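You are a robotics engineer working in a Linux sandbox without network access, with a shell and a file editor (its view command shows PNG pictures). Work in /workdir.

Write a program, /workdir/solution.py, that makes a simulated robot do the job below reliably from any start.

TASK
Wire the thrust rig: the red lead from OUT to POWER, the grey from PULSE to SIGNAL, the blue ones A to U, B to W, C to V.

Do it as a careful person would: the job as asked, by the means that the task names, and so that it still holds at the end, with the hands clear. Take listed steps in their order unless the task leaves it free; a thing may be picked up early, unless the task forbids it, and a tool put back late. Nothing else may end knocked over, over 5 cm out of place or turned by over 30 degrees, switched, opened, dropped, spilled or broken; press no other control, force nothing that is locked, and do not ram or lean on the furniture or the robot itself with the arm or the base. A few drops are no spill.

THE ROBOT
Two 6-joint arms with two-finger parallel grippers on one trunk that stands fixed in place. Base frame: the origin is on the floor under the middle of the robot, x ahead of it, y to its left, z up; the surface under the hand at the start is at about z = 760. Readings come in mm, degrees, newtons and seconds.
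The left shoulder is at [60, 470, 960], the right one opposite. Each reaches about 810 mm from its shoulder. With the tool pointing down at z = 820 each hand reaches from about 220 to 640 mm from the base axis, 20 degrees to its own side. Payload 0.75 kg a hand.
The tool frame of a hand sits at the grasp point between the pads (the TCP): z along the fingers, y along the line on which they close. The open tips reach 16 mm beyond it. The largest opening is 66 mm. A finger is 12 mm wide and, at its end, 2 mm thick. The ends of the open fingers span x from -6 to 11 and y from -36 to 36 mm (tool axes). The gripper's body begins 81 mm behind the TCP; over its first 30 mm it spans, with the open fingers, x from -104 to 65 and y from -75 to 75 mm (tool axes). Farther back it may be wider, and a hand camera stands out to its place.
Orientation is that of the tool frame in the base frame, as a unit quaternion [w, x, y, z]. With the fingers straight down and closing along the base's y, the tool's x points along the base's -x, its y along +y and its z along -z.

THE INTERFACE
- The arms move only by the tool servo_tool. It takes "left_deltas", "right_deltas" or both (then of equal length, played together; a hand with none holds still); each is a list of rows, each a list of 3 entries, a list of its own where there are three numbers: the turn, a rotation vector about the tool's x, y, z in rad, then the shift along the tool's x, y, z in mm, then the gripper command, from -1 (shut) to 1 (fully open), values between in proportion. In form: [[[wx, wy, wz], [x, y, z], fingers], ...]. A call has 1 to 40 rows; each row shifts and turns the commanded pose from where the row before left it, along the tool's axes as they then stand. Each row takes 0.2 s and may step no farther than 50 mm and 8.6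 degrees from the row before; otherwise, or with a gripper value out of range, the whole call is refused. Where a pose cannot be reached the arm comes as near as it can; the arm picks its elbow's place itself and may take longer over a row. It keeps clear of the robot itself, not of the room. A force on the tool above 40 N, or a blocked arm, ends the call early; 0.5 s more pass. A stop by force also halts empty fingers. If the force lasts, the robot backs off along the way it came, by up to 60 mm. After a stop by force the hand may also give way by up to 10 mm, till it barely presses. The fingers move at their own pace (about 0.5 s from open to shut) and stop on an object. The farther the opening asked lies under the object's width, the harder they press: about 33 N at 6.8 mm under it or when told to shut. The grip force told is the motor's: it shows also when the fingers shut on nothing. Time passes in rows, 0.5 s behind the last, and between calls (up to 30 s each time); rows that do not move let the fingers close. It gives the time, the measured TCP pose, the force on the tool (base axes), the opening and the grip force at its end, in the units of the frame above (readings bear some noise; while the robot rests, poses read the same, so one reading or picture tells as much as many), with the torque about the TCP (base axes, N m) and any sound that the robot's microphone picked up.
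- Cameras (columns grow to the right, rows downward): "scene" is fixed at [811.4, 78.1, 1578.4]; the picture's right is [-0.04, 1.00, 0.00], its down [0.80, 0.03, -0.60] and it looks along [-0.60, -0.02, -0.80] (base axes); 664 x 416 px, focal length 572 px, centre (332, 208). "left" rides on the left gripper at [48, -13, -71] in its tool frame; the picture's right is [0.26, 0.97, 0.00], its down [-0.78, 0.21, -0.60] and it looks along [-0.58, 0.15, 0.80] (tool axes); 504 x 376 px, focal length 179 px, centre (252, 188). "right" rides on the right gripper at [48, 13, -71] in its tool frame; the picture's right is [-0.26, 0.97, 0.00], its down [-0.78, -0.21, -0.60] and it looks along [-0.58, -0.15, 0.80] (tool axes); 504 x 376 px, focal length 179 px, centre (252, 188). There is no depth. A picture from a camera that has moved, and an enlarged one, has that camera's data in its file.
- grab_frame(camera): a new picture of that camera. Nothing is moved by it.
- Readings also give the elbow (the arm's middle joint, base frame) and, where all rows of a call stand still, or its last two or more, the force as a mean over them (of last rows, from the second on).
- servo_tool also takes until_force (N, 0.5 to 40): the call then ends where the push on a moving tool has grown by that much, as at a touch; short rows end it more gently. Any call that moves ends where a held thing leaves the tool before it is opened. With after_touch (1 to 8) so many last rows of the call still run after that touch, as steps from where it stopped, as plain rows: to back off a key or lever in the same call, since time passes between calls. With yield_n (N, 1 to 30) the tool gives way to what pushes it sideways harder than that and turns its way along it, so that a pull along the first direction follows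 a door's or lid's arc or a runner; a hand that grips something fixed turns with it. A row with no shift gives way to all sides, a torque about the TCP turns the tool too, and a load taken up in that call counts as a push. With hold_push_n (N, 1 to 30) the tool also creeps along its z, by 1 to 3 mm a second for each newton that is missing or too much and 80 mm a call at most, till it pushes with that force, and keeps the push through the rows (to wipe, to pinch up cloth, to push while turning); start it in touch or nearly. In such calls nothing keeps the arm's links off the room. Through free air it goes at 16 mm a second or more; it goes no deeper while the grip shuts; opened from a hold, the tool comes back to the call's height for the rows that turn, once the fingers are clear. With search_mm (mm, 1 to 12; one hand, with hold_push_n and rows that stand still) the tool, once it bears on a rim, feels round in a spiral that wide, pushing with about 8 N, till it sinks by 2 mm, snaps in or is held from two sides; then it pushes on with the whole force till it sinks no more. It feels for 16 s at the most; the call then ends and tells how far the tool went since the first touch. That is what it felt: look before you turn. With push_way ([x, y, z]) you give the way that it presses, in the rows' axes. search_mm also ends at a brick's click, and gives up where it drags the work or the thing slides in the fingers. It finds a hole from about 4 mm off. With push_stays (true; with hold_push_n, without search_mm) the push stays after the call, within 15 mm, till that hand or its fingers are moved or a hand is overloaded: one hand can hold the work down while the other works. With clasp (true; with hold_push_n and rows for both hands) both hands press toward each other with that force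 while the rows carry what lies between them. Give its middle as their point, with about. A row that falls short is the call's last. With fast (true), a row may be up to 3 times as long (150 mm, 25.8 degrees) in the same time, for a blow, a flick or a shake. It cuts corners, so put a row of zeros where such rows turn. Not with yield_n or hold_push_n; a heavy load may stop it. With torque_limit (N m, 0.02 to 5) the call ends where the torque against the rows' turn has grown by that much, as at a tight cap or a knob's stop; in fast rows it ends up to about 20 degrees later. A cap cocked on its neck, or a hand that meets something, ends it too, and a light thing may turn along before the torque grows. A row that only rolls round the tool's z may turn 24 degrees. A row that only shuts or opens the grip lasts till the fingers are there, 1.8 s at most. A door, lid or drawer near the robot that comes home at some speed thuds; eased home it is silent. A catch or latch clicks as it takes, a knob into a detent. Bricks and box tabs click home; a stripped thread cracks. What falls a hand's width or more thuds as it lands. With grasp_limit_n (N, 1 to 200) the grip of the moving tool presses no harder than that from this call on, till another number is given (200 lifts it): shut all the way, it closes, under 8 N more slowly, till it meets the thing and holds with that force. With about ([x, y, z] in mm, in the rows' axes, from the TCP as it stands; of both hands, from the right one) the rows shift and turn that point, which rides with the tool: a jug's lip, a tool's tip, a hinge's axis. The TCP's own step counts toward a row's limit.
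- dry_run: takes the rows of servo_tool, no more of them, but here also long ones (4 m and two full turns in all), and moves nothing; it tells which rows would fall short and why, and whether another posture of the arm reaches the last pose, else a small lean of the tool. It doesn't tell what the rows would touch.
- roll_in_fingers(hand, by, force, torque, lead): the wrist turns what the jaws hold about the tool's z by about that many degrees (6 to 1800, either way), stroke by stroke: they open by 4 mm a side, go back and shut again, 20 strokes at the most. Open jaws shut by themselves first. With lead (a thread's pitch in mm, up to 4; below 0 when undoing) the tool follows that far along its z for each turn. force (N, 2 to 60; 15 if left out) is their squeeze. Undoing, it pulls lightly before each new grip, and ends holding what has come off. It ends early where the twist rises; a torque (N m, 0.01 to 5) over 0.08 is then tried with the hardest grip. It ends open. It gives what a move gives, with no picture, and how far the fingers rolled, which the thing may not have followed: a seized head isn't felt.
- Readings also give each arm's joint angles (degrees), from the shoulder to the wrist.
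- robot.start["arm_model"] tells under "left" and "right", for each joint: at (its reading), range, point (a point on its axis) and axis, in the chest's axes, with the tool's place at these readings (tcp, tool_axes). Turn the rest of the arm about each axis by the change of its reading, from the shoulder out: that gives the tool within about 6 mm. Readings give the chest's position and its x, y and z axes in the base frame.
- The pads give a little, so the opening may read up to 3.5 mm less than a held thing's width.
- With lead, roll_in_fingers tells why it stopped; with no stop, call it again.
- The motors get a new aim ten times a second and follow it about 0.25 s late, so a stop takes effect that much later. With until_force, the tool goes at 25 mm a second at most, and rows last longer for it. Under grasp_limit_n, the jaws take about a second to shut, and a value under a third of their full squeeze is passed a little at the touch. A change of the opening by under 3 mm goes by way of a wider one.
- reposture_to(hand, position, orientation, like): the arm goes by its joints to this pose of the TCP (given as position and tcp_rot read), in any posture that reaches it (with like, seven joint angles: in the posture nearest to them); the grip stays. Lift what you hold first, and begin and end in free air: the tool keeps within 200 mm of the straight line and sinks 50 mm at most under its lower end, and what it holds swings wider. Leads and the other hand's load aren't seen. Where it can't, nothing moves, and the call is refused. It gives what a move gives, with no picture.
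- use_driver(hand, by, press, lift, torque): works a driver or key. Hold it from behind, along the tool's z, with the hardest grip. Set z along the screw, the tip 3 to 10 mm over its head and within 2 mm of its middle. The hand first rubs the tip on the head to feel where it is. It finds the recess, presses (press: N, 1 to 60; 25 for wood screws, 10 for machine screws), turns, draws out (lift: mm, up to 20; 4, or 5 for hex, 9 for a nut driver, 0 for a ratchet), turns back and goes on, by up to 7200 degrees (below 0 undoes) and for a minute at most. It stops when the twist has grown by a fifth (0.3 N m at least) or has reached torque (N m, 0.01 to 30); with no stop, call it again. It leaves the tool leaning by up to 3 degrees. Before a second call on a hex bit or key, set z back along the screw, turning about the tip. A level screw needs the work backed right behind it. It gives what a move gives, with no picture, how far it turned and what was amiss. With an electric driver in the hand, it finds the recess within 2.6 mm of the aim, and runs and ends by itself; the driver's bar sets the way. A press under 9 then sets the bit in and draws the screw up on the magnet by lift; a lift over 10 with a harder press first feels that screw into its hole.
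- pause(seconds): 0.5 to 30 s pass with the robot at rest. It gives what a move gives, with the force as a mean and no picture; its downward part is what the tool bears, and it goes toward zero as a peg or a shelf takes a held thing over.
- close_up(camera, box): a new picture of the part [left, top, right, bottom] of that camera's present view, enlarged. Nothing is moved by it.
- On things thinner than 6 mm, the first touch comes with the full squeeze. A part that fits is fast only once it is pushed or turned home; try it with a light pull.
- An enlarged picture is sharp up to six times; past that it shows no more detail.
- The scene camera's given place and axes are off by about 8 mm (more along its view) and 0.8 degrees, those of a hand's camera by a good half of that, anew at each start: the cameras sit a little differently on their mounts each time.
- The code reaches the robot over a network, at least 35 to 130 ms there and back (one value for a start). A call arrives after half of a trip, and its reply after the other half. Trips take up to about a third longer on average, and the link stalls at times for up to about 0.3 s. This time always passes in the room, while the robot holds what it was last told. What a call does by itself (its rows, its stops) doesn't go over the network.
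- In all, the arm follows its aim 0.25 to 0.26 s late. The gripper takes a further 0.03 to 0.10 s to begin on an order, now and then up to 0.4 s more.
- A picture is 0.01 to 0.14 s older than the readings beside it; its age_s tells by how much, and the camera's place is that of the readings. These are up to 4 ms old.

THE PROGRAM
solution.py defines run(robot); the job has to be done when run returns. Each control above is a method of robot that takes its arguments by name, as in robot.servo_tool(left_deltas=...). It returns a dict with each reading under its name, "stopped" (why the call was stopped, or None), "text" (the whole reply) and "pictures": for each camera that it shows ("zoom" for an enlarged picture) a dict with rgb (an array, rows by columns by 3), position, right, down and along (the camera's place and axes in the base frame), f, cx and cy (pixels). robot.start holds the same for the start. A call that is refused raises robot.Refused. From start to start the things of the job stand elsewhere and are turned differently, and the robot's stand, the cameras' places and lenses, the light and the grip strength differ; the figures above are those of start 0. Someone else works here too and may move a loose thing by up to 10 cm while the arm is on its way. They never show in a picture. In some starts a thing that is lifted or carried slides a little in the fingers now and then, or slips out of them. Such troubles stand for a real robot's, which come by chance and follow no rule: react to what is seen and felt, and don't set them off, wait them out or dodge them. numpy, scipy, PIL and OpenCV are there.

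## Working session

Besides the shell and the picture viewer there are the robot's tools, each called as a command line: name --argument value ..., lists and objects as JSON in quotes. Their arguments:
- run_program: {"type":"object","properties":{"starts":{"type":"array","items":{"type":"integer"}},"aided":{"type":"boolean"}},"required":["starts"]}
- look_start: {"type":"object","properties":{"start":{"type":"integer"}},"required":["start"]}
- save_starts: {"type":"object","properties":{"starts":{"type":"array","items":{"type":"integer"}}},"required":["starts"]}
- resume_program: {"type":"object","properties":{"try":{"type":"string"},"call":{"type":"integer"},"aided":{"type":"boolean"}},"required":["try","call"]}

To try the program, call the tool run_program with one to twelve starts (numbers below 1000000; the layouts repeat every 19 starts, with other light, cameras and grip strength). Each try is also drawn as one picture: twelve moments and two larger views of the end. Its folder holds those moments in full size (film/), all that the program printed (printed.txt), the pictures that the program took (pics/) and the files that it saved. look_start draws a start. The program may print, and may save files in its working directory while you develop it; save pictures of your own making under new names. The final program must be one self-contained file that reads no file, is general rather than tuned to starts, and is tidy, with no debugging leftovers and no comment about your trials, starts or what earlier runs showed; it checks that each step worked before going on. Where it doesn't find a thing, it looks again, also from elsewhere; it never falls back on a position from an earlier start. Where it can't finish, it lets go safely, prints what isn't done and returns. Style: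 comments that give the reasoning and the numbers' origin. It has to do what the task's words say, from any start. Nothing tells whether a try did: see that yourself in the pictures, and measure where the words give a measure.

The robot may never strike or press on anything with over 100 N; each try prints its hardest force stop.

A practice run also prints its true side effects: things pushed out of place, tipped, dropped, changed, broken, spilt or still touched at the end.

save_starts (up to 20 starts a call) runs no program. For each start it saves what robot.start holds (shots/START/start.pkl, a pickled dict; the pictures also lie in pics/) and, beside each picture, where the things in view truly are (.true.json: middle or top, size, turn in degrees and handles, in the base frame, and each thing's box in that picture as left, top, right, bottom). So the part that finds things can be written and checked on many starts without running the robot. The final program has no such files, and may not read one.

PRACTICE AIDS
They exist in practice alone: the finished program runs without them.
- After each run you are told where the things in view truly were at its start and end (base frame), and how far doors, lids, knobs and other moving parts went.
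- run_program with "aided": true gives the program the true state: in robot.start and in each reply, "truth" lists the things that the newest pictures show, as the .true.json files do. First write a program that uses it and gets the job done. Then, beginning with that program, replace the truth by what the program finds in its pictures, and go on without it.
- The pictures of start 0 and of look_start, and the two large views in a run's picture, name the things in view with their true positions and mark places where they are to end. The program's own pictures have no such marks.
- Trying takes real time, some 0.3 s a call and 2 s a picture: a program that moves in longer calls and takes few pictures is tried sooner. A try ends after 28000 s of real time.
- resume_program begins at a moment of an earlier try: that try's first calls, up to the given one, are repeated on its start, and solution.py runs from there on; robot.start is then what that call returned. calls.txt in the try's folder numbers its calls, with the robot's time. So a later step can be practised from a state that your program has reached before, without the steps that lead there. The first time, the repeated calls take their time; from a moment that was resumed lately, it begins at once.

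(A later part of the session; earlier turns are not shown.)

run_program --starts '[39,40,47,46,32]'

```text
start 39: the program ran to its end; ended at 294 s after 224 calls; force stops 0; side effects: none; picture: runs/020_start39/film.png
truly, at the start (base frame, mm): red rig lead middle [453.0, 235.0, 762.0]; red rig plug middle [429.0, 325.0, 766.0], turned 127.0 degrees; red rig plug middle [466.0, 340.0, 766.0], turned 64.0 degrees; grey rig lead middle [351.0, 248.0, 762.0]; grey rig plug middle [327.0, 351.0, 766.0], turned 77.0 degrees; grey rig plug middle [367.0, 353.0, 766.0], turned 104.0 degrees; blue rig lead middle [369.0, -82.0, 762.0]; blue rig plug middle [342.0, 20.0, 766.0], turned 78.0 degrees; blue rig plug middle [382.0, 23.0, 766.0], turned 106.0 degrees; blue rig lead middle [436.0, -269.0, 762.0]; blue rig plug middle [398.0, -171.0, 766.0], turned 84.0 degrees; blue rig plug middle [438.0, -164.0, 766.0], turned 112.0 degrees; blue rig lead middle [310.0, -231.0, 762.0]; blue rig plug middle [297.0, -127.0, 766.0], turned 71.0 degrees; blue rig plug middle [337.0, -129.0, 766.0], turned 99.0 degrees; steel washer middle [655.0, -384.0, 775.0], turned -90.0 degrees
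truly, at the end (base frame, mm): red rig lead middle [453.0, 235.0, 762.0]; red rig plug middle [429.0, 325.0, 766.0], turned 118.0 degrees; red rig plug middle [466.0, 340.0, 766.0], turned 66.0 degrees; grey rig lead middle [363.0, 89.0, 779.0]; grey rig plug middle [464.0, 145.0, 796.0], turned -116.0 degrees; grey rig plug middle [464.0, 32.0, 796.0], turned -91.0 degrees; blue rig lead middle [369.0, -82.0, 762.0]; blue rig plug middle [342.0, 20.0, 766.0], turned 78.0 degrees; blue rig plug middle [382.0, 23.0, 766.0], turned 106.0 degrees; blue rig lead middle [436.0, -269.0, 762.0]; blue rig plug middle [398.0, -171.0, 766.0], turned 84.0 degrees; blue rig plug middle [438.0, -164.0, 766.0], turned 112.0 degrees; blue rig lead middle [310.0, -231.0, 762.0]; blue rig plug middle [297.0, -127.0, 766.0], turned 71.0 degrees; blue rig plug middle [337.0, -129.0, 766.0], turned 99.0 degrees; motor arm middle [383.0, -554.0, 754.0], turned 2.0 degrees
truly, parts that move: transmitter bind button slides from 0 (shut) to 2 (open) mm: -0 at the start, -0 to -0 on the way, -0 at the end; fourth motor turns from 0 (shut) to 360 (open) degrees: 0 at the start, 0 to 0 on the way, 0 at the end
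All five leads are wired.

start 40: the program ran to its end; ended at 288 s after 223 calls; force stops 0; side effects: none; picture: runs/020_start40/film.png
truly, at the start (base frame, mm): red rig lead middle [440.0, 233.0, 762.0]; red rig plug middle [449.0, 323.0, 766.0], turned 109.0 degrees; red rig plug middle [489.0, 325.0, 766.0], turned 23.0 degrees; grey rig lead middle [291.0, 156.0, 762.0]; grey rig plug middle [308.0, 262.0, 766.0], turned 34.0 degrees; grey rig plug middle [345.0, 248.0, 766.0], turned 63.0 degrees; blue rig lead middle [340.0, -88.0, 762.0]; blue rig plug middle [319.0, 15.0, 766.0], turned 76.0 degrees; blue rig plug middle [359.0, 15.0, 766.0], turned 103.0 degrees; blue rig lead middle [419.0, -248.0, 762.0]; blue rig plug middle [402.0, -144.0, 766.0], turned 73.0 degrees; blue rig plug middle [442.0, -145.0, 766.0], turned 101.0 degrees; blue rig lead middle [319.0, -154.0, 763.0]; blue rig plug middle [306.0, -49.0, 766.0], turned 16.0 degrees; blue rig plug middle [346.0, -52.0, 766.0], turned -70.0 degrees; sponge middle [625.0, -25.0, 769.0]
truly, at the end (base frame, mm): red rig lead middle [440.0, 233.0, 762.0]; red rig plug middle [449.0, 323.0, 766.0], turned 25.0 degrees; red rig plug middle [489.0, 325.0, 766.0], turned 23.0 degrees; grey rig lead middle [363.0, 89.0, 778.0]; grey rig plug middle [463.0, 145.0, 796.0], turned -174.0 degrees; grey rig plug middle [464.0, 32.0, 796.0], turned -91.0 degrees; blue rig lead middle [340.0, -88.0, 762.0]; blue rig plug middle [319.0, 15.0, 766.0], turned 76.0 degrees; blue rig plug middle [359.0, 15.0, 766.0], turned 103.0 degrees; blue rig lead middle [419.0, -248.0, 762.0]; blue rig plug middle [402.0, -144.0, 766.0], turned 73.0 degrees; blue rig plug middle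 [442.0, -145.0, 766.0], turned 101.0 degrees; blue rig lead middle [319.0, -154.0, 763.0]; blue rig plug middle [306.0, -49.0, 766.0], turned 16.0 degrees; blue rig plug middle [346.0, -52.0, 766.0], turned -70.0 degrees; motor arm middle [383.0, -554.0, 754.0], turned 2.0 degrees
truly, parts that move: transmitter bind button slides from 0 (shut) to 2 (open) mm: -0 at the start, -0 to -0 on the way, -0 at the end; fourth motor turns from 0 (shut) to 360 (open) degrees: 0 at the start, 0 to 0 on the way, 0 at the end
All five leads are wired.

start 47: the program ran to its end; ended at 304 s after 222 calls; force stops 0; side effects: none; picture: runs/020_start47/film.png
truly, at the start (base frame, mm): red rig lead middle [441.0, 85.0, 762.0]; red rig plug middle [388.0, 168.0, 766.0], turned 143.0 degrees; red rig plug middle [421.0, 190.0, 766.0], turned 118.0 degrees; grey rig lead middle [295.0, 105.0, 762.0]; grey rig plug middle [304.0, 211.0, 766.0], turned 56.0 degrees; grey rig plug middle [343.0, 200.0, 766.0], turned 84.0 degrees; blue rig lead middle [406.0, -37.0, 762.0]; blue rig plug middle [362.0, 58.0, 766.0], turned 88.0 degrees; blue rig plug middle [401.0, 68.0, 766.0], turned 116.0 degrees; blue rig lead middle [402.0, -259.0, 762.0]; blue rig plug middle [390.0, -154.0, 766.0], turned 70.0 degrees; blue rig plug middle [430.0, -157.0, 766.0], turned 98.0 degrees; blue rig lead middle [294.0, -312.0, 762.0]; blue rig plug middle [323.0, -211.0, 766.0], turned 32.0 degrees; blue rig plug middle [359.0, -229.0, 766.0], turned 47.0 degrees; fourth propeller nut middle [605.0, 378.0, 869.0], turned -90.0 degrees
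truly, at the end (base frame, mm): red rig lead middle [441.0, 85.0, 762.0]; red rig plug middle [388.0, 168.0, 766.0], turned 143.0 degrees; red rig plug middle [421.0, 190.0, 766.0], turned 118.0 degrees; grey rig lead middle [363.0, 89.0, 779.0]; grey rig plug middle [464.0, 145.0, 796.0], turned -137.0 degrees; grey rig plug middle [464.0, 32.0, 796.0], turned -91.0 degrees; blue rig lead middle [406.0, -37.0, 762.0]; blue rig plug middle [362.0, 58.0, 766.0], turned 88.0 degrees; blue rig plug middle [401.0, 68.0, 766.0], turned 116.0 degrees; blue rig lead middle [402.0, -259.0, 762.0]; blue rig plug middle [390.0, -154.0, 766.0], turned 70.0 degrees; blue rig plug middle [430.0, -157.0, 766.0], turned 98.0 degrees; blue rig lead middle [294.0, -312.0, 762.0]; blue rig plug middle [323.0, -211.0, 766.0], turned 32.0 degrees; blue rig plug middle [359.0, -229.0, 766.0], turned 47.0 degrees; motor arm middle [383.0, -554.0, 754.0], turned 2.0 degrees
truly, parts that move: transmitter bind button slides from 0 (shut) to 2 (open) mm: -0 at the start, -0 to -0 on the way, -0 at the end; fourth motor turns from 0 (shut) to 360 (open) degrees: 0 at the start, 0 to 0 on the way, 0 at the end
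All five leads are wired.

start 46: the program ran to its end; ended at 294 s after 223 calls; force stops 0; side effects: none; picture: runs/020_start46/film.png
truly, at the start (base frame, mm): red rig lead middle [443.0, 115.0, 762.0]; red rig plug middle [393.0, 199.0, 766.0], turned 141.0 degrees; red rig plug middle [427.0, 221.0, 766.0], turned 115.0 degrees; grey rig lead middle [343.0, 193.0, 762.0]; grey rig plug middle [324.0, 298.0, 766.0], turned 74.0 degrees; grey rig plug middle [364.0, 298.0, 766.0], turned 101.0 degrees; blue rig lead middle [412.0, -117.0, 768.0]; blue rig plug middle [391.0, -49.0, 766.0], turned 28.0 degrees; blue rig plug middle [429.0, -37.0, 766.0], turned -46.0 degrees; blue rig lead middle [398.0, -252.0, 762.0]; blue rig plug middle [400.0, -147.0, 766.0], turned 89.0 degrees; blue rig plug middle [439.0, -155.0, 766.0], turned 72.0 degrees; blue rig lead middle [389.0, -320.0, 763.0]; blue rig plug middle [284.0, -279.0, 766.0], turned 165.0 degrees; blue rig plug middle [368.0, -206.0, 767.0], turned -66.0 degrees; transmitter bind button middle [674.0, 107.0, 802.0], slid to -0.0 (shut 0.0, open 2.0)
truly, at the end (base frame, mm): red rig lead middle [443.0, 115.0, 762.0]; red rig plug middle [393.0, 199.0, 766.0], turned 141.0 degrees; red rig plug middle [427.0, 221.0, 766.0], turned 115.0 degrees; grey rig lead middle [363.0, 89.0, 779.0]; grey rig plug middle [463.0, 145.0, 796.0], turned -120.0 degrees; grey rig plug middle [463.0, 32.0, 796.0], turned -91.0 degrees; blue rig lead middle [412.0, -117.0, 768.0]; blue rig plug middle [391.0, -49.0, 766.0], turned 28.0 degrees; blue rig plug middle [429.0, -37.0, 766.0], turned -46.0 degrees; blue rig lead middle [398.0, -252.0, 762.0]; blue rig plug middle [400.0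, -147.0, 766.0], turned 89.0 degrees; blue rig plug middle [439.0, -155.0, 766.0], turned 72.0 degrees; blue rig lead middle [389.0, -320.0, 763.0]; blue rig plug middle [284.0, -279.0, 766.0], turned 165.0 degrees; blue rig plug middle [368.0, -206.0, 767.0], turned -66.0 degrees; motor arm middle [383.0, -554.0, 754.0], turned 2.0 degrees
truly, parts that move: transmitter bind button slides from 0 (shut) to 2 (open) mm: -0 at the start, -0 to -0 on the way, -0 at the end; fourth motor turns from 0 (shut) to 360 (open) degrees: 0 at the start, 0 to 0 on the way, 0 at the end
All five leads are wired.

start 32: the program ran to its end; ended at 344 s after 252 calls; force stops 0; side effects: none; picture: runs/020_start32/film.png
truly, at the start (base frame, mm): red rig lead middle [410.0, 221.0, 763.0]; red rig plug middle [409.0, 292.0, 766.0], turned 121.0 degrees; red rig plug middle [443.0, 313.0, 766.0], turned 68.0 degrees; grey rig lead middle [308.0, 81.0, 762.0]; grey rig plug middle [263.0, 174.0, 766.0], turned 112.0 degrees; grey rig plug middle [300.0, 189.0, 766.0], turned 114.0 degrees; blue rig lead middle [386.0, -80.0, 762.0]; blue rig plug middle [337.0, 12.0, 766.0], turned 113.0 degrees; blue rig plug middle [375.0, 26.0, 766.0], turned 112.0 degrees; blue rig lead middle [324.0, -203.0, 767.0]; blue rig plug middle [273.0, -110.0, 766.0], turned 113.0 degrees; blue rig plug middle [312.0, -105.0, 766.0], turned 27.0 degrees; blue rig lead middle [269.0, -283.0, 762.0]; blue rig plug middle [287.0, -179.0, 766.0], turned 57.0 degrees; blue rig plug middle [325.0, -193.0, 766.0], turned 14.0 degrees; transmitter bind button middle [624.0, 57.0, 802.0], slid to -0.0 (shut 0.0, open 2.0)
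truly, at the end (base frame, mm): red rig lead middle [410.0, 221.0, 763.0]; red rig plug middle [409.0, 292.0, 766.0], turned 121.0 degrees; red rig plug middle [443.0, 313.0, 766.0], turned 68.0 degrees; grey rig lead middle [314.0, 44.0, 778.0]; grey rig plug middle [414.0, 95.0, 796.0], turned -140.0 degrees; grey rig plug middle [413.0, -18.0, 796.0], turned -91.0 degrees; blue rig lead middle [386.0, -81.0, 762.0]; blue rig plug middle [345.0, 12.0, 766.0], turned 91.0 degrees; blue rig plug middle [375.0, 26.0, 766.0], turned 107.0 degrees; blue rig lead middle [324.0, -203.0, 767.0]; blue rig plug middle [273.0, -110.0, 766.0], turned 113.0 degrees; blue rig plug middle [312.0, -105.0, 766.0], turned 27.0 degrees; blue rig lead middle [269.0, -283.0, 762.0]; blue rig plug middle [287.0, -179.0, 766.0], turned 57.0 degrees; blue rig plug middle [325.0, -193.0, 766.0], turned 14.0 degrees; motor arm middle [333.0, -604.0, 754.0], turned 2.0 degrees
truly, parts that move: transmitter bind button slides from 0 (shut) to 2 (open) mm: -0 at the start, -0 to -0 on the way, -0 at the end; fourth motor turns from 0 (shut) to 360 (open) degrees: 0 at the start, 0 to 0 on the way, 0 at the end
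All five leads are wired.
```

```bash
cd /workdir && ls && wc -l src/*.py
```

```text
bak
build.py
cl.py
ed.py
ev.py
exp
fm.py
hf.py
ins.py
ist.py
lg.py
lg.sh
lib.py
mkres.py
mont.py
nf.py
nv.py
old
pics
pl.py
raw.py
runs
sc.py
shots
solution.py
src
start0
sv.py
v
viz.py
    36 src/05_dbg.py
    63 src/10_head.py
   309 src/20_arm.py
   203 src/30_rig.py
   208 src/40_plug.py
    78 src/50_room.py
   281 src/60_survey.py
   228 src/70_plan.py
   212 src/75_order.py
   456 src/80_job.py
  2074 total
```

```bash
cd /workdir && cat src/75_order.py
```

```text
# ---------------------------------------------------------------------------------------------------
# Keeping the leads apart
# ---------------------------------------------------------------------------------------------------

# A wired lead's loop covers the table in front of its sockets, and a loose lead under it would tangle with
# it. So each lead waits beside the loops that come before it, in a lane from which it goes in untwisted:
# the middle between its plugs (rig frame) and whether their pins point left (1) or right (-1).
LANES = dict(zip(LEADS, ((-75, 190, 1), (-122, 330, -1), (-115, -45, 1), (-142, -272, 1), (-56, -296, 1))))

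# A lead keeps the shape of a hairpin, 40 mm wide and 165 mm from its bend to the plugs' middles, 190 mm to
# the pins' tips. Held at the bend it is towed like a trailer. Where it would have to go plugs first, it is
# lifted instead, along an arc round the tips so that they hardly slide: (mm back from the plugs' middles,
# mm over the table). At the top it hangs clear of the plugs that are in.
HAIRPIN = 165.0
ARC = ((0, 250), (25, 195), (75, 155), (130, 100), (160, 45), (167, 3))
TOW_HEIGHT = 17.0  # over a lying plug


def ends(plug):
    return [plug] if plug.mate is None else [plug, plug.mate]


def footprint(plug):
    """Points all along a plug's lead, as seen from above."""
    return np.vstack([plug.cable] + [np.linspace(end.tail, end.tip, 9) for end in ends(plug)])[:, :2]


def gap(points, others):
    return cKDTree(points).query(others)[0].min()


class Dispatcher:
    """Decides which loose lead goes to which sockets, which end first, and which has to be laid aside."""

    def __init__(self, planner, leads, laid):
        self.planner, self.rig, self.laid = planner, planner.rig, laid
        plugs = planner.survey.plugs
        self.waiting = [lead for lead in leads if not planner.room.filled & set(lead)]
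        self.loose = [plug for k, plug in enumerate(plugs)
                      if plug.mate not in plugs[:k] and not any(end.socket for end in ends(plug))]
        self.first_end = functools.lru_cache(None)(self.first_end)
        self.roles = {}
        for colour in COLOURS:
            leads = [lead for lead in self.waiting if SOCKETS[lead[0]][0] == colour]
            found = [plug for plug in self.loose if plug.colour == colour]
            found += [None] * (len(leads) - len(found))
            cast = min(itertools.permutations(found, len(leads)), key=lambda cast: sum(map(self.effort, cast, leads)))
            self.roles.update({lead: plug for lead, plug in zip(leads, cast) if plug is not None})

    def in_lane(self, lead, back, across=0.0, up=0.0):
        x, y, way = LANES[lead]
        return self.rig.world([x + across, y - way * back, up - SOCKET_HEIGHT])

    def off_lane(self, plug, lead):
        """How far a lead is from a lane; sideways counts double, as towing mends that only slowly."""
        return np.linalg.norm((footprint(plug).mean(0) - self.in_lane(lead, 75)[:2]) * [2, 1])

    def effort(self, plug, lead):
        return 0 if plug is None else self.off_lane(plug, lead) ** 2

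    def strain(self, plug, name, lead):
        """The cost of putting this end in first, while its mate stays where it lies."""
        mate, side = plug.mate, -1 if name == lead[0] else 1
        # Pulling a plug forwards turns the hairpin round: the mate swings outwards by up to 50 mm, which must
        # bring it neither over the table's edge nor against the boxes.
        forwards = (self.rig.socket(name) - plug.middle)[1] * plug.axes[1, 0]
        x, y, _ = self.rig.local(mate.middle)
        in_front = ramp((plug.middle - mate.middle)[0], -10, 10)
        x += (1 - 2 * in_front) * 50 * ramp(forwards, 30, 120)
        thrown = in_front * (0.3 * ramp(x, -80, -150) + 1.7 * ramp(x, -160, -195)) + 1.5 * ramp(x, -25, 0)
        # The mate must not have to cross the first half of the cable, which would twist the two together: it
        # has to lie towards its own socket already, or be free to pass in front of the first one's bulge.
        crosses = ramp(side * (y - SOCKETS[name][1]), 60, 20)
        if side * mate.axes[1, 0] > 0.3:
            crosses = min(crosses, ramp(x, -125, -100) * ramp(forwards, 90, 40))
        # The cable has to span the distance and bend out of the boot, with a radius of 25 mm.
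        chord = mate.middle - self.rig.world([-BODY_LENGTH - BOOT_LENGTH, SOCKETS[name][1], 0])
        bend = np.arccos(unit(chord) @ -self.rig.axes[:, 0])
        dragged = ramp(np.linalg.norm(chord) + 25 * (bend - np.sin(bend)) - CABLE_LENGTH, 20, 90)
        # Going far backwards, the plug would push its cable into a curl.
        curled = ramp(forwards, -110, -200)
        return 5 * (thrown + crosses + dragged + curled + ((turning(plug) > 0) != (name == lead[0])))

    def first_end(self, plug, lead):
        """The best way to begin a lead: (cost for both ends, plug, socket)."""
        if plug.mate is None:
            return 20, plug, lead[0]
        best, options = (np.inf, None, None), itertools.product(ends(plug), lead)
        for strain, end, name in sorted(((self.strain(*option, lead), *option) for option in options), key=lambda o: o[0]):
            if strain < best[0]:
                # An end that cannot be taken as it lies can be moved first, which bounds its cost.
                first, second = self.planner.direct(end, name), self.planner.direct(end.mate, lead[name == lead[0]])
                cost = strain + min(first[0], 10) + 0.7 * min(second[0], 8)
                if cost < best[0]:
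                    best = cost, end, name
        return best

    def covered(self, plug, lead):
        """Whether the loop of an earlier lead that is still to be wired would come to lie on this one."""
        middles, cable = self.rig.local([end.middle for end in ends(plug)]), self.rig.local(plug.cable)
        for left, right in self.waiting[:self.waiting.index(lead)]:
            centre, half = (SOCKETS[left][1] + SOCKETS[right][1]) / 2, (SOCKETS[left][1] - SOCKETS[right][1]) / 2
            if np.abs(middles[:, 1] - centre).min() < half + 28 or np.abs(cable[:, 1] - centre).min() < half:
                return True
        return False

    def swept(self, plug, lead):
        """Whether an earlier lead would hook this one's plugs when its bend swings from its lane to the front."""
        for x, y, way in (LANES[earlier] for earlier in self.waiting[:self.waiting.index(lead)]):
            for ahead, aside, _ in self.rig.local([end.tip for end in ends(plug)]) - [x, y, 0]:
                if ahead < 20 and way * aside < 0 and np.hypot(ahead, aside) < HAIRPIN + 20:
                    return True
        return False

    def ready(self, plug, lead):
        """Whether a loose lead can stay as it lies. One that will not lie better is given up on."""
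        if self.covered(plug, lead):
            return self.laid[lead] >= 3
        if self.swept(plug, lead):
            return self.laid[lead] >= 1
        return lead != self.waiting[0] or self.laid[lead] >= 2 or self.first_end(plug, lead)[0] < 3.5 + 4 * self.laid[lead]

    def touched(self, plug):
        return [other for other in self.loose if other is not plug and gap(footprint(plug), footprint(other)) < 7]

    def blocking(self, lead):
        """The other leads that lie in this one's lane."""
        lane = np.array([self.in_lane(lead, back, across)[:2] for back in range(-25, 170, 10) for across in (-30, 0, 30)])
        return [other for other, plug in self.roles.items() if other != lead and gap(lane, footprint(plug)) < 16]

    def next_to_move(self):
        """The lead that is best moved to its lane now, as (lead, arm, grasp, angles on the way), or None."""
        due = [lead for lead, plug in self.roles.items() if not self.ready(plug, lead)]
        due += [other for other in self.roles
                if other not in due and not self.laid[other] and any(other in self.blocking(lead) for lead in due)]
        best, choice = 22.0, None
        crowds = [(3 + LANES[lead][2]) * len(set(self.blocking(lead)) & set(due)) + len(self.touched(self.roles[lead])) / 2
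                  for lead in due]
        for crowd, lead in sorted(zip(crowds, due)):
            if crowd < best:
                cost, *way = self.move(self.roles[lead], lead)
                if crowd + cost < best and (cost < 8 or lead != self.waiting[0]):
                    best, choice = crowd + cost, (lead, *way)
        log(0, "DUE", " ".join("%s(%d,%d)" % (l[0], *self.rig.local(self.roles[l].middle)[:2]) for l in due), best) if due else None  # DBG
        return choice

    def tow_line(self, plugs, lead):
        """Where to tow a lead's bend so that its plugs come to their lane, and the way it then points."""
        x, y, way = LANES[lead]
        now = self.rig.local(plugs)
        travel = max(way * (now[1] - y), 35)
        end_y = max(now[1] - way * (travel + HAIRPIN), TABLE_RIGHT + 12)
        end_x = np.clip(x + HAIRPIN * np.clip((x - now[0]) / travel, -0.35, 0.35), TABLE_FRONT + 25, -45 if end_y > -330 else -10)
        return self.rig.world([end_x, end_y, -SOCKET_HEIGHT]), self.rig.yaw + np.arctan2(way * HAIRPIN, x - end_x)

    def move(self, plug, lead):
        """The best way to take a lead at its bend and bring it to its lane: (cost, arm, grasp, angles)."""
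        best, rig, way = (np.inf, None, None, None), self.rig, LANES[lead][2]
        plugs = np.mean([end.middle for end in ends(plug)], 0)
        plug = max(ends(plug), key=lambda end: len(end.cable))
        length = path_lengths(plug.cable)[-1]
        half = length / 2 if plug.traced else CABLE_LENGTH / 2
        before, bend, after = resample(plug.cable, half + np.array([-50, 0, 50]))
        inwards = before + after - 2 * bend if length > half + 35 else plugs - bend
        heading = np.arctan2(inwards[1], inwards[0])
        towed = way * (plugs - bend)[1] > 20 and way * (rig.local(plugs)[1] - LANES[lead][1]) > -40
        end, final = self.tow_line(plugs, lead) if towed else (None, rig.yaw + way * np.pi / 2)
        swing = wrap(final - heading)

        def stations(grasp):
            level, beside = along_frame(grasp.frame[:, 0], 0) @ hand_axes(0, grasp.pitch), (grasp.pad - bend) * [1, 1, 0]
            spin = turn(UP * swing)
            if towed:
                raised, goal = grasp.pad + TOW_HEIGHT * grasp.frame[:, 2], end + spin @ beside
                # Sideways sooner than along, which also gets the hand away from the boxes.
                return [(raised, grasp.pose()[1])] + [
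                    (raised + (goal + UP * TOW_HEIGHT - raised) * [part ** 0.5, part, part], turn(UP * swing * part) @ level)
                    for part in (0.2, 0.45, 0.7, 1)] + [(goal + UP * 3, spin @ level)]
            rise = [(np.r_[(plugs + (grasp.pad - plugs) * back / HAIRPIN)[:2], rig.table + up], level)
                    for back, up in ARC[3::-1] if rig.table + up > grasp.pad[2] + HOVER]
            return [(grasp.pad + HOVER * grasp.frame[:, 2], grasp.pose()[1])] + rise + [
                (self.in_lane(lead, back, 0, up) + spin @ beside * back / HAIRPIN, spin @ level) for back, up in ARC]

        for offset in (0, 10, -10, 22, -22, 36, -36, 55, -55, 80, -80):
            lopsided = abs(offset) / (18 if towed else 8)
            if lopsided > best[0] or not 10 < half + offset <= length - 8:
                continue
            for grasp, arm in itertools.product(self.planner.on_cable(plug, half + offset)[:6], rig.arms):
                cost = grasp.cost + lopsided
                path = [grasp.joints(arm) if cost < best[0] else None]
                for pad, tool in stations(grasp):
                    if path[-1] is not None:
                        q, stretch = self.reach_out(arm, pad, tool)
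                        path.append(q)
                        cost += stretch
                if path[-1] is not None:
                    twist = np.sort(np.abs(np.diff(np.array(path)[:, 5])))
                    if twist[-1 if towed else -2] < np.pi / 2 and cost + 0.15 * twist[-1] < best[0]:
                        best = cost + 0.15 * twist[-1], arm, grasp, path[1:]
        return best

    def reach_out(self, arm, pad, tool):
        """Angles that bring the fingertips to a point, and at what cost. High up, where the arm's reach is
        less, the hand may lean outwards and stop short."""
        out = unit((pad - arm.points[1]) * [1, 1, 0])
        for lean, short in ((0, 0), (12, 0), (24, 0), (30, 30), (30, 70), (30, 120), (30, 170)):
            axes = turn(cross(out, UP) * lean * DEG) @ tool
            tcp = pad - short * out - axes @ PAD
            q = arm.solve(tcp, axes) if 3 * lean + short <= pad[2] - self.rig.table + 20 else None
            if q is not None and self.planner.room.clearance(tcp, axes, 4) > 2:
                return q, lean / 200 + short / 200
        return None, 0
```

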